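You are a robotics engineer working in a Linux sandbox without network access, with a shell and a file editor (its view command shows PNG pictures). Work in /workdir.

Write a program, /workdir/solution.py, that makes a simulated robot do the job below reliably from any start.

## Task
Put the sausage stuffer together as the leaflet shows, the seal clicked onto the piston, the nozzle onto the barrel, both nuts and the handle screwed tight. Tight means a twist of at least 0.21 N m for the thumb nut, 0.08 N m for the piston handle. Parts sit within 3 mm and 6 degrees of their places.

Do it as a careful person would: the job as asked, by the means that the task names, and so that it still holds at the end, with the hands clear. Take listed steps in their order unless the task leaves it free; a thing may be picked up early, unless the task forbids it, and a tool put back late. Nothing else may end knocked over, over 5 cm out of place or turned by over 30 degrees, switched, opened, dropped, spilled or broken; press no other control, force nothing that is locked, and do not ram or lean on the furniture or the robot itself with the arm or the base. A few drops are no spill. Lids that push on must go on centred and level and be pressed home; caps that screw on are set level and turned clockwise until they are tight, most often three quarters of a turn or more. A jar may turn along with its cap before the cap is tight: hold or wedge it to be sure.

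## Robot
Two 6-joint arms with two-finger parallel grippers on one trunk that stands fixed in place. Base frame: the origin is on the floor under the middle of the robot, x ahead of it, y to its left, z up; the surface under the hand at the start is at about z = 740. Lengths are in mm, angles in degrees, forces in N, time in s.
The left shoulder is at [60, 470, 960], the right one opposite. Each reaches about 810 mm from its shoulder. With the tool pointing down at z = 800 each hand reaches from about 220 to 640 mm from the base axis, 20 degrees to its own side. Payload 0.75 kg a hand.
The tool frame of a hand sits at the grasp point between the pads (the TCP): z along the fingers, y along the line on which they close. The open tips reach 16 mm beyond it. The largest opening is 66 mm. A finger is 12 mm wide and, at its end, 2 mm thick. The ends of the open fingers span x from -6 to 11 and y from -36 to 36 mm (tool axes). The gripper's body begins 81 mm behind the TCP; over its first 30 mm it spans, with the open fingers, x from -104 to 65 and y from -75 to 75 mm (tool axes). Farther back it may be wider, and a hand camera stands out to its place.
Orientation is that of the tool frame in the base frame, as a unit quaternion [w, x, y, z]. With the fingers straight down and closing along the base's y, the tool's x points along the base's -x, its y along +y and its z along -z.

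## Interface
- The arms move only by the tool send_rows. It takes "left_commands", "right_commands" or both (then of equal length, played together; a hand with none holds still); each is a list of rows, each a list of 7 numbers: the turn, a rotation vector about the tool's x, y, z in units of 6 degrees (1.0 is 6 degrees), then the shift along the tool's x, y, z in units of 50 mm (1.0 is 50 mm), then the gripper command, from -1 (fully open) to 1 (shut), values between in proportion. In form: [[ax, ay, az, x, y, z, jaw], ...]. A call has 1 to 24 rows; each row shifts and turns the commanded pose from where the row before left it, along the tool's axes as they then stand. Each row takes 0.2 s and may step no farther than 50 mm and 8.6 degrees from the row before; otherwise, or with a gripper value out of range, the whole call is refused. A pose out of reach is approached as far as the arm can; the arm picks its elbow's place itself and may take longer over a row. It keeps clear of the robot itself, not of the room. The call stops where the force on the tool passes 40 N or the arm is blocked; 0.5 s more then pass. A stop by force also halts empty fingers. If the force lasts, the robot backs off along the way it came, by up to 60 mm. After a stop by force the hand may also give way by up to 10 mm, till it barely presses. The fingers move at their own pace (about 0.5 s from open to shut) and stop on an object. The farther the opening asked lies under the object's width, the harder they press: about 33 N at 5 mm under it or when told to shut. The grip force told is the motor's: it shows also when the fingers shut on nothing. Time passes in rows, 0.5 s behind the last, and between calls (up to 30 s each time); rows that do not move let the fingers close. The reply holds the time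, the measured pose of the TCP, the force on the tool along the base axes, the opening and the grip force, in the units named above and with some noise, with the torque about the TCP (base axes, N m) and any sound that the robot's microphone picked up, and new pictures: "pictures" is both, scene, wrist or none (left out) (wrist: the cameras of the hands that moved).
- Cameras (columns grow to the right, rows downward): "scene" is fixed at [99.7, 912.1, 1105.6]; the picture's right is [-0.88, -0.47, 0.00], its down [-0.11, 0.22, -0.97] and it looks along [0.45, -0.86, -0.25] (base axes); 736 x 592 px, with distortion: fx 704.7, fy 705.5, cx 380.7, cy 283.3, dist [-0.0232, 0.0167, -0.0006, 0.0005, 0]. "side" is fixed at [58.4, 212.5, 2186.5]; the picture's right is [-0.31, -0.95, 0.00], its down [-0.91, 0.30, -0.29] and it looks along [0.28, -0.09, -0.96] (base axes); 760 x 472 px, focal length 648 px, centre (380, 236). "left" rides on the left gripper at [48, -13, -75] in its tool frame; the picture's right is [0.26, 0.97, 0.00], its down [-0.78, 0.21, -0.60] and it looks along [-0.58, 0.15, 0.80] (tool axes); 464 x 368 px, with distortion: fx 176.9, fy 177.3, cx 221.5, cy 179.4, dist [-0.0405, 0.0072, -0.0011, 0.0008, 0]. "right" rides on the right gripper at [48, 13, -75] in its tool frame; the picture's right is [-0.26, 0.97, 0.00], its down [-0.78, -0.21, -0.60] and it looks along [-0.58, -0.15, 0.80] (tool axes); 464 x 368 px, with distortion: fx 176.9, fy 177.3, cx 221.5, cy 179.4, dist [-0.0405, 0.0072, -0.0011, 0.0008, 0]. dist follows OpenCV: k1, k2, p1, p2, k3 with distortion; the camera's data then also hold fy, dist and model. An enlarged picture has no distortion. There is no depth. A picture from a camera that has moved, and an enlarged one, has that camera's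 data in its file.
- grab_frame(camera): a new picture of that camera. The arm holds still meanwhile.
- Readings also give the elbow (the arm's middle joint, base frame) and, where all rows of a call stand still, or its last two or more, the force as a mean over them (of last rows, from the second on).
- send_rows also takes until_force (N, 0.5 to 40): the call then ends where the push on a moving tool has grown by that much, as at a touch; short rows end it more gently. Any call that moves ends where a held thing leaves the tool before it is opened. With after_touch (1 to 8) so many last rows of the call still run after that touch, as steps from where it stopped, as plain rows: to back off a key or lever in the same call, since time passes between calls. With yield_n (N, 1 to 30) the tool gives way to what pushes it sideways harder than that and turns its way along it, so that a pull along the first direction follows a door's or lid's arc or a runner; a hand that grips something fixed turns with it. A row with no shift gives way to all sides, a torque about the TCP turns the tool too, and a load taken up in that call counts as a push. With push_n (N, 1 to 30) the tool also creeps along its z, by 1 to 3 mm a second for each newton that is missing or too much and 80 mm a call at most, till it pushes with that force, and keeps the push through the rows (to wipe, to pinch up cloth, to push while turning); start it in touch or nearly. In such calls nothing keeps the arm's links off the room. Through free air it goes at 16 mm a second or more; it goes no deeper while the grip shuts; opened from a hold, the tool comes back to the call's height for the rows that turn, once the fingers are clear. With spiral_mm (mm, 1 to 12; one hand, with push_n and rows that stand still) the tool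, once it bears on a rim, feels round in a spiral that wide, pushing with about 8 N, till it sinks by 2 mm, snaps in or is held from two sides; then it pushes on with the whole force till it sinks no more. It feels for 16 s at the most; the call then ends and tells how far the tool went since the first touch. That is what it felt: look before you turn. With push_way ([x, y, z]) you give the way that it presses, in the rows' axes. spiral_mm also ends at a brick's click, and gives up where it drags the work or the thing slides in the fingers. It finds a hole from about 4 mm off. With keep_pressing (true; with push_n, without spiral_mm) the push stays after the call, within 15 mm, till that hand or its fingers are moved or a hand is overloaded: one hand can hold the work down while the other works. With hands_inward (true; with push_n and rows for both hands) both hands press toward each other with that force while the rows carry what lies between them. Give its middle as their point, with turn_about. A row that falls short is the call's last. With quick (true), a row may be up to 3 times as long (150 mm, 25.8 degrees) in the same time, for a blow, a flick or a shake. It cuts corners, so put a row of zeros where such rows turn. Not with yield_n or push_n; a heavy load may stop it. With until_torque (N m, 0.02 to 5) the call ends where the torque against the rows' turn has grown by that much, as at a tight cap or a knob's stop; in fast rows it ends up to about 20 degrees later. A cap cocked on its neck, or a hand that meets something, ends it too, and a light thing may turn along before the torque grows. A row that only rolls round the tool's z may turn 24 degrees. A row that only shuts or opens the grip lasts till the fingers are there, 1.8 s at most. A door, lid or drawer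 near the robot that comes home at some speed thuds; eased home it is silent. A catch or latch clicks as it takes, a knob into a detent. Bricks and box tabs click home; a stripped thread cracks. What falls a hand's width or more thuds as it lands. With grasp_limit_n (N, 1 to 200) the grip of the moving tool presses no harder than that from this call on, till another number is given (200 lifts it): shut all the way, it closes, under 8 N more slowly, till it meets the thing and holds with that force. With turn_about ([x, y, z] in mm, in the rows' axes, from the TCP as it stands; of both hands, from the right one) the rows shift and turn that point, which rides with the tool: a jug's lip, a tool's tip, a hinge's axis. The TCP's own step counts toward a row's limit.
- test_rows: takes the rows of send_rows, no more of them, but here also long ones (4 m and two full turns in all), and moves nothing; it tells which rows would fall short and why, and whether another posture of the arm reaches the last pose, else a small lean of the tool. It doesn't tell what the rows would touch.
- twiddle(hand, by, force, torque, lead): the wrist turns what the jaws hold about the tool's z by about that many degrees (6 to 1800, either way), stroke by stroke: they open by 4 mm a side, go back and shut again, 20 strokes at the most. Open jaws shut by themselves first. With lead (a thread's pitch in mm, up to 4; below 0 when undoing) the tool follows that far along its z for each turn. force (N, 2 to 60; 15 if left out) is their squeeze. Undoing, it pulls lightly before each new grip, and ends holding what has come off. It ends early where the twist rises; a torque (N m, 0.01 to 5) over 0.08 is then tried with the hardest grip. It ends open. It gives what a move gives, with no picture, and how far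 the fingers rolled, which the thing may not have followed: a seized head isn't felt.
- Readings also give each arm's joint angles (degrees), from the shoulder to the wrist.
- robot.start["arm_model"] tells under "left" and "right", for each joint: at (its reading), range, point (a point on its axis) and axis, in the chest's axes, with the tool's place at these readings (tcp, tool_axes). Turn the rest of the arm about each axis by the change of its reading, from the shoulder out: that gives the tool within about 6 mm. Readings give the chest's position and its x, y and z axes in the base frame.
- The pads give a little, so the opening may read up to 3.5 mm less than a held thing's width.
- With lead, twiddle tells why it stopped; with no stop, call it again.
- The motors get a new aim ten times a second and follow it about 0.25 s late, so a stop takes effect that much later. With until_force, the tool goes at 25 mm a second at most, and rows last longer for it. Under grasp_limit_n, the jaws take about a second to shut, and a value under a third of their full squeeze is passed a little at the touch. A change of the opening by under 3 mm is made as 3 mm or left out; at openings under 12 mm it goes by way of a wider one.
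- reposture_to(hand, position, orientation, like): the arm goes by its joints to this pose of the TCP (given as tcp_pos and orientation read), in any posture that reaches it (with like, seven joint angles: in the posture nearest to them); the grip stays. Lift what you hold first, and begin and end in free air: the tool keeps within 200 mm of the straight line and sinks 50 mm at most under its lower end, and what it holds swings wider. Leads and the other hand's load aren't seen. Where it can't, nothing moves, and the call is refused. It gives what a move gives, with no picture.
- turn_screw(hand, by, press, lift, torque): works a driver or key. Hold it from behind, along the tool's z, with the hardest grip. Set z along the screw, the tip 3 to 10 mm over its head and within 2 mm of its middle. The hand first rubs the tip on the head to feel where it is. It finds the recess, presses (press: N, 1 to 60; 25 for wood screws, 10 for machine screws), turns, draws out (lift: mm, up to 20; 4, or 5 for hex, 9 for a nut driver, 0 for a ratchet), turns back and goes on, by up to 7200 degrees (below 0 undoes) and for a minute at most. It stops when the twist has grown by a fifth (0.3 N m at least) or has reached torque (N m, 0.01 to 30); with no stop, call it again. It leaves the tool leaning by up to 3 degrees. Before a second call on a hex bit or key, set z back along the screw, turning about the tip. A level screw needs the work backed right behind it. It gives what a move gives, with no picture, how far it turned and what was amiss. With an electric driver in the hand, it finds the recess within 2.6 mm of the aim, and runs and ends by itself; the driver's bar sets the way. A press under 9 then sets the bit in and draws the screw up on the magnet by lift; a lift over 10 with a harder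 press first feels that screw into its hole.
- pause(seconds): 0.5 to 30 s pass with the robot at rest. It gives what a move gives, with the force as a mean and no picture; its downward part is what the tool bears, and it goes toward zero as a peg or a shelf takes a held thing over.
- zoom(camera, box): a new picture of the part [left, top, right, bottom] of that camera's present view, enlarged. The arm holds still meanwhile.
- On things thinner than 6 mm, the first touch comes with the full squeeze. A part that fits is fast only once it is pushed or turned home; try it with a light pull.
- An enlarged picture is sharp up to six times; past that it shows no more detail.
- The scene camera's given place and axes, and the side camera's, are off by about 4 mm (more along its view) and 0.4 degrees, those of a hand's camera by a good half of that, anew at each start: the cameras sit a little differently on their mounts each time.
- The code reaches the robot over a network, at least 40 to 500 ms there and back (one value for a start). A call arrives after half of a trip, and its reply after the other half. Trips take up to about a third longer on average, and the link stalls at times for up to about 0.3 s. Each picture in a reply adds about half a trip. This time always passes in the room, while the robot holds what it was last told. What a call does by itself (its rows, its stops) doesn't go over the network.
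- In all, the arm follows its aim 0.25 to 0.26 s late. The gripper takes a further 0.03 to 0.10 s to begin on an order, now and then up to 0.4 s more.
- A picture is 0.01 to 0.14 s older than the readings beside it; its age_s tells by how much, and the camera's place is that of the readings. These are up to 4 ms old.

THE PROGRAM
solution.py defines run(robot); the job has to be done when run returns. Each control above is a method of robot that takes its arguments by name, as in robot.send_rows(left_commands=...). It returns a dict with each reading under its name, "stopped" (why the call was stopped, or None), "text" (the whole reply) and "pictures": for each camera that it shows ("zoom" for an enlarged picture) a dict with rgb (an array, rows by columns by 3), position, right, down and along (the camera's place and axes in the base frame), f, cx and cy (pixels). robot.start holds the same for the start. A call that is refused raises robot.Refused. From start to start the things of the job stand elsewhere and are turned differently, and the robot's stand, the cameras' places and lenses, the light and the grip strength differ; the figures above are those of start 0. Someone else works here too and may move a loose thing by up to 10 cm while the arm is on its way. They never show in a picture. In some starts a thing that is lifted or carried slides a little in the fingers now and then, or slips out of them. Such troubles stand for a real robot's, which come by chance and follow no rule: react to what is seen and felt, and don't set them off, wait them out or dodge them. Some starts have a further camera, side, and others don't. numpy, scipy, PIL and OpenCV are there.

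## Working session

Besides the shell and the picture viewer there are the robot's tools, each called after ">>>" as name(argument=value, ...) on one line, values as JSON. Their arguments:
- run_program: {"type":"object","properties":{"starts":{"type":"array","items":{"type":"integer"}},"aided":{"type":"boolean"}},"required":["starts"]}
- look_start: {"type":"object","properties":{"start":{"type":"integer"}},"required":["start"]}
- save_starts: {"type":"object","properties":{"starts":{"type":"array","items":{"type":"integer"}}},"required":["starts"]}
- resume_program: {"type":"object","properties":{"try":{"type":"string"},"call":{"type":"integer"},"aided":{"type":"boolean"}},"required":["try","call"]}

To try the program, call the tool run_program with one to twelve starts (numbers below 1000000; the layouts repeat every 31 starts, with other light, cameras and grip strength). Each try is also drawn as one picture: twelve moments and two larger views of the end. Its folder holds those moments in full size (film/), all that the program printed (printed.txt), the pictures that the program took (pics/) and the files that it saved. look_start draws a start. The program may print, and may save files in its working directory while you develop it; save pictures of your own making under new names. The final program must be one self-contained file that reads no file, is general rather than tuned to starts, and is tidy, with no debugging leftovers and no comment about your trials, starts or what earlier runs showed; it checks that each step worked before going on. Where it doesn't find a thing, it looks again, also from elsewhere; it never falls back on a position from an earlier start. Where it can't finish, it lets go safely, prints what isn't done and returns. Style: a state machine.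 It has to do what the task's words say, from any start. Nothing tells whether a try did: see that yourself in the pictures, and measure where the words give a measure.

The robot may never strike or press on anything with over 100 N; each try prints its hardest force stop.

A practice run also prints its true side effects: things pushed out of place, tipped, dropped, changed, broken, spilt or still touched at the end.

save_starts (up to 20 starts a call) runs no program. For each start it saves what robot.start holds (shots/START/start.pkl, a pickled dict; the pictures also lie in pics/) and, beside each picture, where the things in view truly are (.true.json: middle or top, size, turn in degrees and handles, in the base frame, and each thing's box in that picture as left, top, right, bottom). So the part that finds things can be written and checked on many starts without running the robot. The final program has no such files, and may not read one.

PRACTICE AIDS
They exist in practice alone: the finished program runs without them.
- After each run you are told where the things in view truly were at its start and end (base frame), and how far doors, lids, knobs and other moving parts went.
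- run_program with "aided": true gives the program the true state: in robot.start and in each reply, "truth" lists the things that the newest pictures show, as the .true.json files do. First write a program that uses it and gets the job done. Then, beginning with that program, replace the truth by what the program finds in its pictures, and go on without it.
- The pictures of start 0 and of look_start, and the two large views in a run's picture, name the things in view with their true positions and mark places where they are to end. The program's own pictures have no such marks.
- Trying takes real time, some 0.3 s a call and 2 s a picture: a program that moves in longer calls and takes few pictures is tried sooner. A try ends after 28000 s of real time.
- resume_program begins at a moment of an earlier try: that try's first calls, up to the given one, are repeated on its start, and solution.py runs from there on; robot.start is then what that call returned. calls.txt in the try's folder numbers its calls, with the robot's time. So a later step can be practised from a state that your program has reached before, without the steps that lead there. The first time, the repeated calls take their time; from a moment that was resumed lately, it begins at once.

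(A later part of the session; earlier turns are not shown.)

```bash
cd /workdir && cat src/find.py src/rig.py
```

```text
from rig import *

# ----------------------------------------------------------------- finding

HIGH_SLANTS = ((90, -28), (78, -15), (63, 0), (48, 15))
LEVEL, LEANING = (25, 25, 0.4, 0.3, 0.3, 8), (25, 25, 3, 7, 7, 8)
SURE, CERTAIN = 0.55, 0.75
Sighting = namedtuple("Sighting", "merit fit rest guess slack")


def region(middle, half):
    """Least and greatest x and y of a piece of the table."""
    return np.array(middle[:2]) - half, np.array(middle[:2]) + half


def lattice(low, high, step):
    counts = np.ceil((high - low) / step).astype(int)
    return low + (np.indices(counts).reshape(2, -1).T + 0.5) * (high - low) / counts


def cover(area, margin):
    """Points just over the table in and round an area."""
    return np.pad(lattice(area[0] - margin, area[1] + margin, 40), ((0, 0), (0, 1)), constant_values=TABLE + 10)


def sweep(world, picture, camera, name, area, rests):
    """Where in an area a part's outline agrees best with a picture: scores, rests and poses, the best first."""
    back, found = inv(world.pose(camera + " camera")), []
    scale = picture.f / np.linalg.norm(apply(back, [*np.mean(area, 0), TABLE]))
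    radius = MESH[kind_of(name)].radius
    level = int(np.clip(np.log2(radius * scale / 9), 1, 3))
    step = 1.4 * 2 ** level / scale
    half = (area[1] - area[0]) / np.ceil((area[1] - area[0]) / 150) / 2
    for cell in lattice(*area, 150):
        places = np.pad(lattice(cell - half, cell + half, step), ((0, 0), (0, 1)))
        places[:, 2] = TABLE if kind_of(name) in ("base", "tray") else floor_height(world, places)
        for rest in rests:
            count = 1 if rest.period == 1 else int(radius / step / 2) + 1
            turns = np.array([rz(angle) for angle in (np.arange(count) + 0.5) * 30 / count - 15])
            for yaw in range(0, rest.period, 30):
                T = back @ shift(*cell, TABLE) @ rz(yaw) @ rest.pose
                outline = Outline(picture, world.meshes(name), T, spacing=max(3, radius * scale / 7), margin=1e4)
                poses = np.tile(turns @ rz(yaw) @ rest.pose, (len(places), 1, 1))
                poses[:, :3, 3] += np.repeat(places, count, 0)
                if len(outline) >= 12:
                    scores = outline.even(T, 2.5 * 2 ** level).scores(T, back @ poses, level)
                    found.append((scores.max(), rest, poses[scores.argmax()]))
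    return sorted(found, key=lambda option: -option[0]), step


def facing(picture, group, T, beyond):
    """The turn about its axis at which a nearly symmetric part agrees best with a picture; None if in doubt.
    Only what lies `beyond` that far from the axis tells."""
    turns, evidence = np.arange(-9, 351, 2.0).reshape(-1, 10), []
    for near in turns:
        middle = T @ rz(near.mean())
        outline = Outline(picture, group, middle, beyond=beyond)
        evidence += list((outline.scores(middle, T @ np.array([rz(a) for a in near]), 0) - 0.2) * len(outline))
    turns, evidence = turns.ravel(), np.array(evidence)
    best = turns[evidence.argmax()]
    return best if evidence.max() > evidence[abs(wrap(turns - best)) > 25].max() + 9 else None


def best_guesses(found, most):
    """The leading results of a sweep, at most so many for each rest."""
    guesses = {}
    for score, rest, T in found:
        if score > 0.75 * found[0][0]:
            guesses.setdefault(id(rest), []).append((rest, T))
    return [guess for alike in guesses.values() for guess in alike[:most]]


def is_red(picture, group, T):
    """Whether a picture is red just inside an outline."""
    pixels, normals, _ = Outline(picture, group, T).project(T)
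    tones = picture.sample((pixels - 2.5 * normals)[None])[0]
    return np.percentile(tones[:, 0] / tones[:, 1], 70) > 1.35


class Finder(Rig):
    """Looking for things whose place is not known."""

    def suppose(self, name, rest, T, slack):
        self.world.put(name, T, (0.01, 0.01, 0.01, 0.01, 0.01, 12 if kind_of(name) in ("nut", "piston") else 0.01))
        self.world.loosen(name, slack, inv(rest.pose))

    def try_pose(self, picture, camera, name, rest, T, step, slack):
        """Fit a part to a picture, about where a sweep has seen it."""
        world, middle = self.world, MESH[kind_of(name)].middle
        self.suppose(name, rest, T, slack)
        expected, covariance, _ = world.expect(name, camera + " camera")
        ray = unit(expected[:3, :3].T @ apply(expected, middle))
        across = (np.eye(3) - np.outer(ray, ray)) @ carry(frame(middle))[:3]
        covariance = np.linalg.inv(np.linalg.inv(covariance) + across.T @ across / (0.6 * step) ** 2)
        screens = world.screens(camera + " camera", name)
        fit = Fit(picture, world.meshes(name), expected, covariance, screens)
        if fit.count:
            outline = Outline(picture, world.meshes(name), fit.pose, screens).even(fit.pose, 6)
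            fit.score = float(outline.scores(fit.pose, fit.pose[None], 0)[0])
        return fit

    def bear_out(self, picture, camera, name, rest, T, step, slack):
        """A sighting of a part at about a guessed pose, or None if the picture doesn't show it there."""
        world, kind = self.world, kind_of(name)
        fit = self.try_pose(picture, camera, name, rest, T, step, slack)
        if fit.score > SURE and fit.count > 40 and kind in ("base", "barrel"):
            group = [(MESH[kind_of(part)], local) for part, local in world.group(name)]
            angle = facing(picture, group, fit.pose, 44 if kind == "barrel" else 0)
            if angle is None:
                return None
            T = T @ rz(angle + untwist(inv(world.relative(name, camera + " camera")[0]) @ fit.pose)[5])
            fit = self.try_pose(picture, camera, name, rest, T, step, slack)
        framed = ~np.isnan(lens_pixels(self.lenses[camera], apply(fit.pose, PART_POINTS[kind]))[:, 0])
        if fit.score < SURE or fit.count <= 40 or fit.surprise > 4.5 or framed.mean() < 0.85:
            return None
        if kind in ("bridge", "seal") and fit.score < 0.9 and not is_red(picture, world.meshes(name), fit.pose):
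            return None
        return Sighting((1 if slack is LEVEL else 0.88) * fit.score * fit.count ** 0.35, fit, rest, T, slack)

    def examine(self, camera, name, guesses, step, rests):
        """Look closely at a place where a part may be, in one of the guessed poses. Returns the sightings."""
        world, kind = self.world, kind_of(name)
        box = self.frame_box(camera, np.concatenate([apply(T, PART_POINTS[kind]) for _, T in guesses]), 10)
        if box is None:
            return []
        picture, (rest, T) = self.zoom(camera, box), guesses[0]
        if len(rests) > 1:
            near = region((T @ inv(rest.pose))[:3, 3], 10 + MESH[kind].radius / 3)
            unscreened = picture.without(world.screens(camera + " camera", name))
            guesses = guesses + best_guesses(sweep(world, unscreened, camera, name, near, rests)[0], 2)
        if kind == "tray":
            guesses = guesses + [(rest, frame(step * heading(angle)) @ T) for angle in range(0, 360, 90)]
        sightings = [self.bear_out(picture, camera, name, rest, T, step, slack) for rest, T in guesses
                     for slack in ((LEVEL,) if kind in ("base", "tray") else (LEVEL, LEANING))]
        world.forget(name)
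        return [sighting for sighting in sightings if sighting]

    def scan(self, camera, names, area, points, any_way_up):
        """Look for parts in an area with a camera from where it is; `points` have to be in the picture."""
        world, eye, box = self.world, camera + " camera", self.frame_box(camera, points, 12)
        if box is None:
            return
        picture = self.zoom(camera, box)
        for name in names:
            mesh, rests = MESH[kind_of(name)], RESTS[kind_of(name)][:None if any_way_up or name == "nozzle" else 1]
            found, step = sweep(world, picture.without(world.screens(eye, name)), camera, name, area, rests)
            found, sightings = [option for option in found if option[0] > 0.3], []
            rival = 0.9 * found[0][0] if found else 0
            for _ in range(2):
                if found and (found[0][0] > rival or all(sighting.fit.score < CERTAIN for sighting in sightings)):
                    middles = np.array([apply(T, mesh.middle) for _, _, T in found])
                    here = np.linalg.norm(middles - middles[0], axis=1) < 10 + min(mesh.radius / 3, 20)
                    guesses = best_guesses([option for option, near in zip(found, here) if near], 1)
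                    sightings += self.examine(camera, name, guesses, step, rests)
                    found = [option for option, near in zip(found, here) if not near]
            if sightings:
                best = max(sightings, key=lambda sighting: sighting.merit)
                self.suppose(name, best.rest, best.guess, best.slack)
                world.accept(eye, name, best.fit)

    def overview(self, points, weights=None, earlier=(), hands=tuple(SIDE)):
        """Bring a free hand's camera high up to a new place from which it sees most of the points.
        Returns the hand, or None."""
        def missed():
            distance = np.linalg.norm(points - self.world.pose(hand + " camera")[:3, 3], axis=1)
            return 1 - np.average(self.visible(hand, points) * np.minimum(1, (380 / distance) ** 0.5), weights=weights)

        options = []
        for hand in [hand for hand in hands if not self.arms[hand].holding]:
            poses = [T for T in viewpoints(hand, points.mean(0), (300, 390, 480), HIGH_SLANTS)
                     if T[2, 3] > TABLE + 235 and all(gap(T, old)[0] > 90 for old in earlier)]
            options += self.rate_views(hand, poses, missed, 40)
        for _, hand, T in sorted(options, key=lambda option: option[0])[:6]:
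            try:
                self.park(OTHER[hand])
                self.arms[hand].travel(T)
                return hand
            except NoWay:
                continue
        return None

    def find(self, names, area, views=3, any_way_up=False, hands=tuple(SIDE)):
        """Look for parts in an area from several sides. Returns whether all are known now."""
        earlier, margin = [], min(max(MESH[kind_of(name)].radius for name in names) * 0.7, 150)
        points = cover(area, margin if kind_of(names[0]) in ("base", "tray") else 20)
        weights = np.ones(len(points))
        for _ in range(views):
            missing = [name for name in names if name not in self.world.parts]
            if missing:
                camera = self.overview(points, weights, earlier, hands) or "scene"
                earlier += [self.arms[camera].pose] if camera in SIDE else []
                self.scan(camera, missing, area, points, any_way_up)
                weights *= np.where(self.visible(camera, points), 0.3, 1)
        return all(name in self.world.parts for name in names)
from arm import *

# ----------------------------------------------------------------- looking

CLOSE_SLANTS = ((12, 35), (30, 15), (55, 0), (75, -15))
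# How a part may have moved unseen, a little and at the most: on the table, and between the pads.
NUDGED, SHOVED = (3, 3, 0.2, 0.2, 0.2, 2), (8, 8, 0.3, 0.3, 0.3, 8)
CREPT, SLID = (0.8, 0.2, 0.8, 0.7, 2, 0.7), (5, 0.5, 5, 3, 12, 3)
# For parts that may have turned about their axis unseen: the score under which that is tried, and the turns.
SPINS = {"piston": (0.72, (15, 30, 45)), "nut": (0.55, (20, 40)), "handle": (0.55, range(15, 180, 15))}


def lens_pixels(lens, points):
    """Where points before a camera appear in its own picture; not a number outside its view."""
    xy = points[:, :2] / np.maximum(points[:, 2:], 1e-3)
    square = (xy ** 2).sum(1, keepdims=True)
    k1, k2 = lens.get("dist", (0, 0))[:2]
    uv = [lens["cx"], lens["cy"]] + lens["f"] * xy * (1 + k1 * square + k2 * square ** 2)
    inside = (points[:, 2] > 10) & (square[:, 0] < 3.5) & (uv >= 0).all(1) & (uv <= lens["size"]).all(1)
    return np.where(inside[:, None], uv, np.nan)


def ball(middle, radius):
    return middle + radius * unit(np.indices((3, 3, 3)).reshape(3, -1).T - 0.999)


class Rig:
    """The robot with its two arms, its cameras and the world model."""

    def __init__(self, robot):
        self.robot, self.world, self.reply = robot, World(), robot.start
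        self.arms = {hand: Arm(self, hand) for hand in SIDE}
        self.lenses, self.snaps = {}, 0
        for name, data in robot.start["pictures"].items():
            self.lenses[name] = {**data, "rgb": None, "size": np.array(data["rgb"].shape[1::-1])}
            if name not in SIDE:
                self.world.put(name + " camera", camera_frame(data), (4, 4, 8, 0.4, 0.4, 0.4))

    def call(self, control, **arguments):
        self.reply = getattr(self.robot, control)(**arguments)
        for arm in self.arms.values():
            arm.note(self.reply)
        self.snaps += any("heard" in line and "snap" in line for line in self.reply["text"].splitlines())
        return self.reply

    def park(self, hand):
        if not self.arms[hand].is_parked:
            self.go(hand, HOME[hand])

    def go(self, hand, goal, opening=None):
        """Travel to a pose, with the other arm out of the way if need be."""
        try:
            self.arms[hand].travel(goal, opening)
        except NoWay:
            if not self.arms[OTHER[hand]].make_way():
                raise
            self.arms[hand].travel(goal, opening)

    def points(self, name):
        if name in SIDE:
            tips = FINGER_POINTS[FINGER_POINTS[:, 2] > -36] + [0, self.world.openings[name] / 2, 0]
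            return apply(self.world.pose(name), np.r_[tips, tips * [1, -1, 1]])
        return apply(self.world.pose(name), PART_POINTS[kind_of(name)])

    def frame_box(self, camera, points, margin=8.0):
        """The part of a camera's view that shows the points, or None if it shows none."""
        lens = self.lenses[camera]
        uv = lens_pixels(lens, apply(inv(self.world.pose(camera + " camera")), points))
        if np.isnan(uv).all():
            return None
        low, high, size = np.nanmin(uv, 0) - margin, np.nanmax(uv, 0) + margin, lens["size"]
        half = size / 2 * np.clip(((high - low) / size).max(), 1 / 6, 1)
        middle = np.clip((low + high) / 2, half, size - half)
        return [int(round(x)) for x in (*(middle - half), *(middle + half))]

    def zoom(self, camera, box=None):
        box = box or [0, 0, *map(int, self.lenses[camera]["size"])]
        picture = Picture(self.robot.zoom(camera=camera, box=box)["pictures"]["zoom"])
        if camera in SIDE:
            self.arms[camera].note_picture(picture)
        return picture

    def read(self, picture, camera, names, slack=None):
        """Fit things to a picture, and take in those that agree with it. The first may have moved by `slack`,
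        and any that fits poorly may have been turned or nudged."""
        world, eye, seen = self.world, camera + " camera", {}

        def refit(worlds, least):
            better, other = max(((other.fit(picture, eye, name), other) for other in worlds),
                                key=lambda pair: pair[0].score * pair[0].convincing)
            if not better.convincing or better.score < least:
                return fit
            world.P, world.locals = other.P, other.locals
            return better

        for name in names:
            fit, (poor, spins) = world.fit(picture, eye, name), SPINS.get(kind_of(name), (-1, ()))
            if slack and name == names[0]:
                fit = refit([world.loosened(name, slack)], (fit.score + 0.08) * fit.convincing)
            if fit.count and fit.score < poor and (name == "piston" or world.footing(name) == "base"):
                fit = refit([world.spun(name, angle) for angle in spins], max(fit.score + 0.15, 0.6))
            if fit.count and fit.score < 0.65 and world.footing(name):
                fit = refit([world.loosened(world.footing(name), NUDGED)], max(fit.score + 0.15, 0.68))
            if fit.convincing:
                world.accept(eye, name, fit)
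                seen[name] = fit
        return seen

    def look(self, camera, names, points=None, slack=None):
        """Take an enlarged picture of things (or of given points on them) and correct the model by it."""
        points = np.concatenate([self.points(name) for name in names]) if points is None else points
        world = self.world.loosened(names[0], slack) if slack else self.world
        T, covariance, _ = world.expect(names[0], camera + " camera")
        middle = apply(inv(world.pose(names[0])), points.mean(0))
        A = carry(frame(middle))[:3]
        blur = math.sqrt(np.trace(A @ covariance @ A.T)) / max(np.linalg.norm(apply(T, middle)), 50)
        box = self.frame_box(camera, points, 6 + (1.2 if slack else 2) * blur * self.lenses[camera]["f"])
        return {} if box is None else self.read(self.zoom(camera, box), camera, names, slack)

    def visible(self, camera, points):
        """Which of the points a camera has in view."""
        X = apply(inv(self.world.pose(camera + " camera")), points)
        shown = ~np.isnan(lens_pixels(self.lenses[camera], X)[:, 0])
        for mesh, T in self.world.screens(camera + " camera", None):
            shown[shown] = ~mesh.hides(inv(T)[:3, 3], apply(inv(T), X[shown]))
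        return shown

    def foresee(self, camera, names, points, watch, unseen):
        """The variance of `watch` (rows over the state) that a look would leave, and a cost for what stays unseen."""
        world, lens, P, cost = self.world, self.lenses[camera], self.world.P, 3.0 * len(unseen)
        box = self.frame_box(camera, points)
        if box is not None:
            scale = lens["size"][0] / (box[2] - box[0])
            view = Lens(lens["f"] * scale, (np.array([lens["cx"], lens["cy"]]) - box[:2]) * scale, lens["size"])
            for name in names:
                T, J = world.relative(name, camera + " camera")
                outline = Outline(view, world.meshes(name), T, world.screens(camera + " camera", name), spacing=12)
                if len(outline) >= 10:
                    G = outline.project(T)[2]
                    H, noise = G.T @ G, world.expect(name, camera + " camera")[2]
                    P = P - P @ J.T @ np.linalg.inv(np.eye(6) + H @ (J @ P @ J.T + noise)) @ H @ J @ P
                    cost -= 3.0 * (name in unseen) * min(len(outline) / 30, 1)
        return cost + np.einsum("ij,jk,ik->", watch, P, watch)

    def rate_views(self, hand, poses, judge, most):
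        """Some clear ones among poses of a hand, each with what `judge` says while the model has the hand there."""
        arm, room = self.arms[hand], Room(self.world, hand)
        kept, options = self.world.joints[hand], []
        for T in RANDOM.permutation(poses):
            q = self.world.postures(hand, T)
            if (len(options) < most and np.isfinite(strain(q))
                    and room.clearance(q, arm.opening, arm.load, T=T, enough=20) > 20):
                self.world.joints[hand] = q
                options.append((judge(), hand, T))
        self.world.joints[hand] = kept
        return options

    def measure(self, name, other, pivot, needed, points=None, free=(), looks=5, slack=None):
        """Look from the most telling sides until two things have been seen and one is known against the other
        within `needed` (at `pivot`). The hands `free` may move for it. Returns whether both were seen."""
        world, seen, tried = self.world, set(), []
        names = [n for n in (other, name) if n not in SIDE and n is not None]
        points = np.concatenate([self.points(n) for n in names]) if points is None else points
        cameras = [camera for camera in self.lenses if camera != "side"]
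        for _ in range(looks):
            if seen == set(names) and (world.doubt(name, other, pivot) < needed).all():
                break
            watch = carry(pivot) @ world.relative(name, other)[1] / np.array(needed)[:, None]
            unseen = set(names) - seen
            options = [(self.foresee(camera, names, points, watch, unseen), camera, None) for camera in cameras]
            if not options or min(options)[0] > 1.5:
                for hand in free:
                    poses = [T for T in viewpoints(hand, points.mean(0), (160, 230, 320), CLOSE_SLANTS)
                             if all(gap(T, old)[0] > 50 for old in tried)]
                    options += self.rate_views(
                        hand, poses, lambda: 1.3 * self.foresee(hand, names, points, watch, unseen), 15)
            if not options:
                break
            _, camera, T = min(options, key=lambda option: option[0])
            if T is not None:
                tried.append(T)
                try:
                    self.arms[camera].travel(T)
                except NoWay:
                    continue
            cameras = [c for c in cameras if c != camera]
            seen |= set(self.look(camera, names, points, None if names[0] in seen else slack))
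        return seen == set(names)
```

```bash
cd /workdir && cat src/plan.py src/parts.py
```

```text
from route import *

# ------------------------------------------------- grasps, rests and joints

Grasp = namedtuple("Grasp", "pose width opening cost")
Rest = namedtuple("Rest", "pose period")
Joint = namedtuple("Joint", "target seats out entry precision span mating")
Move = namedtuple("Move", "cost hand grasp way")


def pinch(p, camera_side, lean=0.0, depth=0.0):
    """The tool frame whose pads meet at p, `depth` beyond the TCP."""
    return tool_frame(p, camera_side, lean) @ shift(-1.5 - 0.11 * depth, 0, -depth)


def nip(p, camera_side, lean):
    """The tool frame whose fingertips have their lowest corner at p."""
    return tool_frame(p, camera_side, lean) @ shift(-TIP_X - 8 * np.sign(lean), 0, -TIP_Z)


def post_grasps(y):
    return [Grasp(pinch((0, y, 64), side, lean, 6), 16, 34, 0) for side in range(0, 360, 15) for lean in (55, 68, -50)]


# The grasps, in a part's own frame, in which it can be fitted.
GRASPS = {
    "barrel": [Grasp(rz(around) @ pinch((39.5, 0, BARREL_TOP - 10), side, lean), 3 + (lean / 24) ** 2, 26, (lean / 30) ** 2)
               for around in range(0, 360, 15) for side in (90, -90) for lean in range(-45, 46, 15)],
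    "nozzle": [Grasp(rx(roll) @ pinch((47, 0, 0), side, sign * lean, depth), 18.5, 40,
                     (roll / 25) ** 2 + ((lean - 20) / 40) ** 2 + (depth - 5) / 5)
               for side, sign in ((0, 1), (180, -1)) for roll in range(-30, 31, 15)
               for lean in range(-15, 61, 15) for depth in (5, 10)],
    "seal": [Grasp(rz(around) @ nip((32.9, -2 * np.sign(side * lean), 5), side, lean), 7, 24, 0)
             for around in range(0, 360, 20) for side in (90, -90) for lean in (54, -44)],
    "piston": [Grasp(pinch((0, 0, 160), side, lean, 3), 16, 40, (lean / 45) ** 2)
               for side in range(0, 360, 20) for lean in (0, 20, 40, 60, 75, -20, -40)],
    "bridge": [Grasp(nip((0, y, 2.5), side, lean), 34, 56, (lean / 25) ** 2 + (y / 20) ** 2)
               for y in (0, 20, -20) for side in (90, -90) for lean in range(-30, 46, 15)],
    "nut": [Grasp(tool_frame((0, 0, z), side), 28.5, opening, cost + (z - 20) / 4)
            for side in range(30, 360, 60) for z in (20, 25) for opening, cost in ((48, 0), (38, 1.5))],
    "handle": [Grasp(tool_frame((0, 0, 24), side), 26, opening, cost)
               for side in (0, 180) for opening, cost in ((46, 0), (36, 1.5))],
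}
# Further grasps, good for moving a part to another place or onto another side.
SPARE_GRASPS = {
    "barrel": [], "nozzle": [], "bridge": [],
    "seal": [Grasp(rz(around) @ nip((32.9, 0, 3), side, lean), 7, 24, 0)
             for around in range(0, 360, 30) for side in (90, -90) for lean in (0, 25)],
    "piston": [Grasp(pinch((0, 0, z), side, lean, 8), 16, 36, 1)
               for z in (60, 110) for side in range(0, 360, 20) for lean in (40, 60, 80, -40, -60)],
    "nut": [Grasp(pinch((0, 0, z), side, lean, 11), width, 44, cost + abs(12.5 - z) / 3)
            for first, width, cost in ((30, 28.5, 0), (0, 31.5, 1)) for side in range(first, 360, 60)
            for z in (15, 12.5, 9.5) for lean in range(-180, 180, 15)],
    "handle": [Grasp(pinch((0, 0, 17), side, lean, 6), 26, 44, (lean / 50) ** 2)
               for side in (0, 180) for lean in (20, 40, 55, -20, -40)]
    + [Grasp(shift(x, 0, 20) @ rx(roll) @ pinch((0, 0, 0), side, lean, depth), 17, opening, 1.5 + (depth > 9))
       for x in (28, -28) for roll in range(-180, 180, 15) for side in (0, 180) for lean in (0, 30, -30)
       for depth, opening in ((8, 34), (13, 24))],
}
PRESS_GAP = 6.0
SEAL_PRESSES = [Grasp(nip((0, 0, 12 + PRESS_GAP), side, lean), 64, 64, 0)
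                for side in range(0, 360, 10) for lean in (54, -48)]


def lying(kind, R, period=360):
    """The rest of a part that is turned by R, with its middle over the origin."""
    x, y, _ = apply(R, MESH[kind].middle)
    return Rest(shift(-x, -y, -apply(R, MESH[kind].triangles)[..., 2].min()) @ R, period)


# How a part can lie on a level surface, the usual way first, and the turn after which it looks the same.
RESTS = {
    "base": [Rest(np.eye(4), 360)],
    "tray": [Rest(rz(105), 180)],
    "barrel": [Rest(np.eye(4), 360), *[lying("barrel", ry(88.7) @ rz(roll)) for roll in (66, -66)],
               lying("barrel", rx(180))],
    "nozzle": [lying("nozzle", ry(5.8)), Rest(shift(-50, 0, 20), 360)],
    "seal": [Rest(np.eye(4), 1)],
    "piston": [Rest(np.eye(4), 60), lying("piston", ry(100))],
    "bridge": [Rest(np.eye(4), 180)],
    "nut": [Rest(np.eye(4), 60), *[lying("nut", ry(tilt) @ rz(30)) for tilt in (90, 58)], lying("nut", rx(180), 60)],
    "handle": [Rest(np.eye(4), 180), lying("handle", rx(90)), lying("handle", rx(180), 180)],
}


def turned(seat, step):
    return [seat @ rz(angle) for angle in range(0, 360, step)]


# Where each part belongs: its seats in the target, the way out of them, how far out it first meets
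# the target, how well it has to be lined up there, the size of the view for that, and what it may touch.
JOINTS = {
    "barrel": Joint("base", [shift(z=CUP_FLOOR)], UP, 33, (0.4, 0.4, 0.8, 0.4, 0.4, 0.6), 70, ["base"]),
    "nozzle": Joint("barrel", [shift(COLLAR_X, 0, OUTLET_Z) @ rx(roll) for roll in range(-75, 76, 15)],
                    heading(0), 19, (0.6, 0.3, 0.3, 99, 0.6, 0.6), 55, ["base", "barrel"]),
    "seal": Joint("piston", turned(shift(z=17), 20), UP, 170, (1, 1, 1.5, 1.5, 1.5, 99), 55, ["piston"]),
    "piston": Joint("barrel", turned(shift(z=4), 15), UP, 106, (0.5, 0.5, 1, 0.5, 0.5, 99), 55, ["barrel", "base"]),
    "bridge": Joint("base", turned(shift(z=POST_SHOULDER), 180), UP, 57, (0.5, 0.5, 1, 0.5, 0.5, 0.4), 95,
                    ["base", "piston"]),
    "nut": Joint("base", [seat for y in (POST_Y, -POST_Y) for seat in turned(shift(0, y, NUT_SEAT), 20)],
                 UP, 8, (0.3, 0.3, 0.6, 1, 1, 99), 35, ["base", "bridge"]),
    "handle": Joint("piston", turned(shift(z=ROD_TOP), 20), UP, 9, (0.3, 0.3, 0.6, 1, 1, 99), 50, ["piston"]),
}
NUTS = ("first nut", "second nut")
LOOSE_PARTS = ("barrel", "nozzle", "seal", "piston", "bridge", *NUTS, "handle")
HOVER, BACK_OFF, RELAY_COST = 16.0, 45.0, 6.0
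GRIPPER_CORNERS = np.array([(x, y, z) for x, half, z in ((-5, 8, 16), (10, 8, 16), (-23, 76, -76), (23, 76, -76),
                                                         (-100, 24, -100), (65, 20, -76)) for y in (half, -half)])


def is_mounted(world, name):
    return name in world.parts and world.parents[name] == JOINTS[kind_of(name)].target


def free_seats(world, name):
    joint = JOINTS[kind_of(name)]
    taken = [world.locals[nut][:3, 3] for nut in NUTS if name in NUTS and nut != name and is_mounted(world, nut)]
    return [seat for seat in joint.seats if all(np.linalg.norm(seat[:3, 3] - p) > 30 for p in taken)]


def rank(T):
    """0 for a part that is the right way up, 1 on its side, 2 upside down."""
    return round(tilt_of(T) / 90)


class Planner:
    """Chooses hands, grasps and places, for the world as it stands or as it might."""

    def __init__(self, world):
        self.world = world
        self.rooms = {hand: Room(world, hand, other_arm=False, table_weight=4) for hand in SIDE}

    def effort(self, hand, poses):
        """The strain of poses of a hand, and more for those like one that it has lately failed to get to."""
        cost = strain(self.world.postures(hand, poses))
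        for T in [T for failed, T in self.world.dead_ends if failed == hand]:
            off = poses - T
            cost = cost + 5 * ((np.linalg.norm(off[..., :3, 3], axis=-1) < 150)
                               & (np.linalg.norm(off[..., :3, :3], axis=(-1, -2)) < 0.55))
        return cost

    def clearance(self, hand, poses, opening, load=(), mating=(), least=40.0, floor=1.0):
        for T, q in zip(poses, self.world.postures(hand, poses)):
            if least > floor:
                least = min(least, self.rooms[hand].clearance(q, opening, load, [*mating, "table"], T, floor))
        return least

    def choose(self, name, ways, grasps, mating=(), hands=tuple(SIDE), extra=0.0, back_off=BACK_OFF):
        """The easiest move of a part, or None. Each way lists the poses that the part has to take."""
        world, at, ways, options = self.world, self.world.pose(name), np.array(ways), []
        if not len(ways):
            return None
        grasps = [g for g in grasps if apply(at @ g.pose, GRIPPER_CORNERS)[:, 2].min() > TABLE]
        G = np.array([g.pose for g in grasps]).reshape(-1, 1, 4, 4)
        approach = at @ G @ [shift(z=-back) for back in (0, back_off / 2, back_off)]
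        for hand in hands:
            taking = self.effort(hand, approach).max(1)
            usable = np.flatnonzero(np.isfinite(taking))
            costs = self.effort(hand, ways @ G[usable, None]).max(2, initial=0) + extra
            for g, row in zip(usable, costs + taking[usable, None]):
                options += [(row[w] + grasps[g].cost, hand, g, w) for w in np.argsort(row)[:12] if np.isfinite(row[w])]
        spare, best, group = {}, None, world.group(name)
        for cost, hand, g, w in sorted(options)[:2000]:
            if best is not None and cost > best.cost - 0.4:
                break
            grasp = grasps[g]
            if (hand, g) not in spare:
                closing = [self.rooms[hand].finger_room(approach[g, 0], width, [part for part, _ in group])
                           for width in np.arange(grasp.width, grasp.opening, 6)]
                spare[hand, g] = self.clearance(hand, approach[g], grasp.opening, least=min(closing, default=40))
            if spare[hand, g] > 1:
                load = [(part, inv(grasp.pose) @ local) for part, local in group]
                least = self.clearance(hand, ways[w, ::-1] @ grasp.pose, grasp.width + 7, load, mating, spare[hand, g])
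                cost += (max(9 - least, 0) / 4) ** 2
                if least > 1 and (best is None or cost < best.cost):
                    best = Move(cost, hand, grasp, ways[w])
        return best

    def take(self, name, grasps, hands=tuple(SIDE), back_off=BACK_OFF):
        """The easiest way of merely taking hold of a part, or None."""
        return self.choose(name, np.zeros((1, 0, 4, 4)), grasps, hands=hands, back_off=back_off)

    def onward(self, hand, ways, mating=(), extra=0.0):
        """The easiest of some ways for the part that a hand holds, or None."""
        load, opening = self.world.group(hand), self.world.openings[hand] + 7
        held = next(local for part, local in load if self.world.parents[part] == hand)
        costs, options = self.effort(hand, ways @ inv(held)).max(1) + extra, []
        for w in np.argsort(costs)[:min(60, np.isfinite(costs).sum())]:
            if not options or costs[w] < min(options)[0]:
                least = self.clearance(hand, ways[w, ::-1] @ inv(held), opening, load, mating, floor=-2)
                options += [(costs[w] + (max(9 - least, 0) / 4) ** 2, w)] if least > -2 else []
        return ways[min(options)[1]] if options else None

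    def ways_in(self, name):
        joint = JOINTS[kind_of(name)]
        steps = np.linspace(joint.entry + HOVER, 0, 2 + joint.entry // 60)
        target = self.world.pose(joint.target)
        return np.array([[target @ frame(x * joint.out) @ seat for x in steps] for seat in free_seats(self.world, name)])

    def direct(self, name):
        """The move that brings a part from where it lies into its seat, or None."""
        return self.choose(name, self.ways_in(name), GRASPS[kind_of(name)], JOINTS[kind_of(name)].mating)

    def spots(self, name, count=6000, any_way_up=False):
        """Free places on the table and the trays for a part: upright, or on its side if it is upside down now."""
        world, kind, scatter = self.world, kind_of(name), np.random.default_rng(0)
        low, high = work_area(world)
        rests = np.array([rest.pose for rest in RESTS[kind][:2 if any_way_up or rank(world.pose(name)) == 2 else 1]
                          if kind != "nozzle" or tilt_of(rest.pose)])
        places = twists(scatter.uniform((max(low[0], 215), low[1], 0, 0, 0, -180), (*high, 0, 0, 0, 180), (count, 6)))
        places[:, 2, 3] = np.minimum(floor_height(world, places[:, :3, 3]), TRAY_FLOOR)
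        poses = places @ rests[np.arange(count) % len(rests)]
        X = scatter.permutation(PART_POINTS[kind])[:30] @ poses[:, :3, :3].transpose(0, 2, 1) + poses[:, None, :3, 3]
        X[..., 2] = np.minimum(X[..., 2], TABLE + 9)
        room = self.rooms["left"].gaps(X.reshape(-1, 3), ["table", *[part for part, _ in world.group(name)]])
        inside = ((X[..., :2] > low) & (X[..., :2] < high)).all((1, 2))
        return poses[inside & (room.reshape(count, -1).min(1) > 10)]

    def put_aside(self, name, spots, extra, grasps=None, hands=tuple(SIDE)):
        """The easiest move of a part to one of the spots, each with an extra cost."""
        reach = [np.maximum(np.linalg.norm(spots[:, :3, 3] - shoulder(hand), axis=1),
                            np.linalg.norm(self.world.pose(name)[:3, 3] - shoulder(hand))) for hand in hands]
        guess = extra + (np.maximum(np.min(reach, 0) - 630, 0) / 50) ** 2 + 1000 * (np.min(reach, 0) > 790)
        order = np.argsort(guess)[:min(250, np.isfinite(extra).sum())]
        ways = np.stack([shift(z=30) @ spots[order], spots[order]], 1)
        grasps = grasps or GRASPS[kind_of(name)] + SPARE_GRASPS[kind_of(name)]
        return self.choose(name, ways, grasps, hands=hands, extra=extra[order])

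    def prospects(self, name, poses):
        """For each pose of a part: about how hard it is to fit from there, and how remote it is otherwise."""
        world, grasps = self.world, GRASPS[kind_of(name)]
        G, onward, remote = np.array([g.pose for g in grasps]), [], []
        ranks = np.array([rank(T) for T in poses])
        for hand in SIDE:
            giving = strain(world.postures(hand, self.ways_in(name) @ G[:, None, None])).max(2).min(1)
            giving += [g.cost for g in grasps]
            best = np.argsort(giving)[:24]
            onward.append((strain(world.postures(hand, poses[:, None] @ G[best])) + giving[best]).min(1))
            remote.append(giving.min() + np.maximum(np.linalg.norm(poses[:, :3, 3] - shoulder(hand), axis=1), 450) / 15)
        return np.where(ranks == 0, np.min(onward, 0), np.inf), np.min(remote, 0) + 30 * ranks

    def moves(self, name, relays=3, aside=None, spots=None):
        """The moves that bring a part into its seat, by way of other places if need be; none if there is no way.
        With `aside`, the planner of the world in which the first move is made, that one is to one of `spots`."""
        direct = None if aside else self.direct(name)
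        found = [[direct]] if direct else []
        if relays and (not direct or direct.cost > RELAY_COST + 4):
            spots = self.spots(name) if spots is None else spots
            onward, remote = self.prospects(name, np.r_[spots, [self.world.pose(name)]])
            nearer = np.where((remote < remote[-1] - 4) | bool(aside), remote, np.inf)
            for extra, further in [(onward[:-1], 0)] * 4 + [(nearer[:-1], relays - 1)] * 2 * (not direct and relays > 1):
                move = (aside or self).put_aside(name, spots, extra)
                if move:
                    off = np.linalg.norm(spots - move.way[-1], axis=(1, 2))
                    rest = Planner(self.world.imagine(name, move.way[-1])).moves(name, further)
                    if rest:
                        found.append([move._replace(cost=move.cost - extra[off.argmin()] + RELAY_COST), *rest])
                        break
                    extra[off < 30] = np.inf
                else:
                    extra[:] = np.inf
        return min(found, key=lambda moves: sum(move.cost for move in moves), default=[])
from shapes import *

# ------------------------------------------------------------------- parts

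TABLE, TRAY_FLOOR = 740.0, 744.0
FEET, PLATE, CUP_FLOOR, CUP_TOP = 4.0, 18.0, 19.0, 52.0
POST_Y, POST_SHOULDER, STUD_TOP = 75.0, 150.0, 172.0
OUTLET_Z, COLLAR_X, SPIGOT_X, BARREL_TOP = 22.0, 55.0, 74.0, 110.0
FLANGE, HUB_TOP, ROD_TOP, PISTON_TOP = 8.0, 20.0, 175.0, 184.0
BRIDGE_THICKNESS, NUT_SEAT = 14.0, 164.0


def base_mesh():
    """Origin on the table under the cup; x out of the slot, y along the posts."""
    section = ((40.8, PLATE), (40.8, CUP_TOP), (47.2, CUP_TOP), (47.2, PLATE))
    cup = np.array([[r * heading(a + s * (360 - 2 * a)) + z * UP
                     for r, z in section for a in [np.degrees(np.arcsin(11.9 / r))]]
                    for s in np.linspace(0, 1, 45)])
    cup = np.array([np.tile(cup[0].mean(0), (4, 1)), *cup, np.tile(cup[-1].mean(0), (4, 1))])
    edge = oblong(62.5, 100, 19.5)
    post = [(0, PLATE), (8, PLATE), (8, POST_SHOULDER), (3.9, POST_SHOULDER),
            (3.9, STUD_TOP - 1), (2.9, STUD_TOP), (0, STUD_TOP)]
    return Mesh((extrude([(edge, FEET), (edge, PLATE - 1), (oblong(61.5, 99, 18.5), PLATE)]), RED), (cup, RED),
                *[(revolve(post, 24, shift(y=y)), STEEL) for y in (POST_Y, -POST_Y)])


def barrel_mesh():
    """Origin in the middle of its bottom; x along the outlet."""
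    body = [(0, 0), (40, 0), (40, 108), (42.5, 108), (42.5, BARREL_TOP), (37.9, BARREL_TOP), (37.9, 4), (0, 4)]
    outlet = [(11, 39), (11, 50), (14.5, 50), (14.5, COLLAR_X), (11, COLLAR_X), (11, SPIGOT_X - 1.2),
              (9.8, SPIGOT_X), (7.9, SPIGOT_X), (7.9, 40), (0, 40)]
    return Mesh((revolve(body), STEEL), (revolve(outlet, 24, shift(z=OUTLET_Z) @ ry(90)), STEEL))


def nozzle_mesh():
    """Origin in the wide mouth; x towards the thin end."""
    wall = [(11.3, 0), (15, 0), (15, 26), (9.5, 40), (7.5, 100), (6.1, 100), (6.1, 40), (11.3, 26), (11.3, 0)]
    return Mesh((revolve(wall, 32, ry(90)), WHITE))


def piston_mesh():
    """Origin in the middle of its face; x towards a corner of the six-sided rod."""
    head = [(0, 0), (34, 0), (36, 2), (36, FLANGE), (29, FLANGE), (29, HUB_TOP - 1.5), (27.5, HUB_TOP), (0, HUB_TOP)]
    rod = [(0, HUB_TOP), (8, HUB_TOP), (8, ROD_TOP), (0, ROD_TOP)]
    stud = [(3.9, ROD_TOP), (3.9, PISTON_TOP - 1), (2.9, PISTON_TOP), (0, PISTON_TOP)]
    return Mesh((revolve(head), WHITE), (revolve(rod, 6), STEEL), (revolve(stud, 16), STEEL))


def seal_mesh():
    return Mesh((revolve([(29.3, 0), (35.5, 0), (36.5, 1), (36.5, 11), (35.5, 12), (29.3, 12), (29.3, 0)]), RED))


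def bridge_mesh():
    """Origin under the middle hole; y along its length."""
    edge, top = oblong(17, 93, 16.5), BRIDGE_THICKNESS
    holes = [(revolve([(r + 0.01, top), (r, top), (r, top - 1)], 24, shift(y=y)), STEEL)
             for r, y in ((8.9, 0), (4.9, POST_Y), (4.9, -POST_Y))]
    return Mesh((extrude([(edge, 0), (edge, top)]), RED), *holes)


def nut_mesh():
    """Origin under the thread; x towards one of the six lobes."""
    lobes = np.array([(15 + np.cos(np.radians(6 * a))) * heading(a)[:2] for a in np.arange(0, 360, 7.5)])
    return Mesh((revolve([(0, 0), (10, 0), (10, 7)], 24), STEEL),
                (extrude([(lobes, 7), (lobes, 18), (lobes / 2, 19.7)]), BLACK))


def handle_mesh():
    """Origin under the thread; x along the bar."""
    bar = [(0, -50), (6, -50), (8.5, -47.5), (8.5, 47.5), (6, 50), (0, 50)]
    return Mesh((revolve([(0, 0), (13, 0), (13, 28), (11, 30), (0, 30)], 32), BLACK),
                (revolve(bar, 24, shift(z=20) @ ry(90)), BLACK))


def tray_mesh():
    levels = [(0.5, 0), (0, 8), (1.5, 10), (3.5, 10), (5, 4)]
    return Mesh((extrude([(oblong(160 - d, 140 - d, 20 - d), z) for d, z in levels]), STEEL))


# Sections of a finger: z, least and greatest x, inner and outer y.
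FINGER = np.array([(-76, -20.5, 20.5, 8.5, 27.5), (-57, -20.5, 20.5, 7.5, 27.5), (-55, -24.8, 24.9, 7.3, 27.5),
                   (-50, -28, 28.2, 7.2, 27.3), (-46.8, -27.3, 26.4, 6.65, 26.5), (-36.2, -23.1, 17.6, 5.5, 24.9),
                   (-28, -19.7, 16.2, 4.6, 21.8), (16, -1.7, 8.4, -0.3, 1.36)])
TIP_X, TIP_Z, WIDEST = 2.5, 16.0, 66.0


def finger_mesh(side):
    def loft(sections):
        return extrude([(rectangle(x0, x1, *sorted((side * y0, side * y1))), z) for z, x0, x1, y0, y1 in sections])
    return Mesh((loft(FINGER[:-2]), HIDDEN), (loft(FINGER[-3:]), STEEL))


MESH = {"base": base_mesh(), "barrel": barrel_mesh(), "nozzle": nozzle_mesh(), "piston": piston_mesh(),
        "seal": seal_mesh(), "bridge": bridge_mesh(), "nut": nut_mesh(), "handle": handle_mesh(),
        "tray": tray_mesh()}
FINGER_MESH = {side: finger_mesh(side) for side in (1, -1)}


def gripper_mesh(hand):
    y = -12.6 * (1 if hand == "left" else -1)
    blocks = [block(-23, 23, -76, 76, -101, -76), block(-38, 25, -22, 22, -200, -101), block(25, 65, y - 12, y + 12, -100, -80),
              block(-23.5, 23.5, -24, 24, -14, 14, shift(-88, 0, -121) @ ry(27)), block(-72, -38, -22, 22, -140, -112)]
    return Mesh(*[(rings, HIDDEN) for rings in blocks])


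GRIPPER_MESH = {hand: gripper_mesh(hand) for hand in SIDE}
LINK_MESH = Mesh((block(-28, 28, -28, 28, -30, 330), HIDDEN))


def kind_of(name):
    return name.split()[-1]


def fingers(opening):
    return [(FINGER_MESH[side], shift(y=side * opening / 2)) for side in (1, -1)]
```

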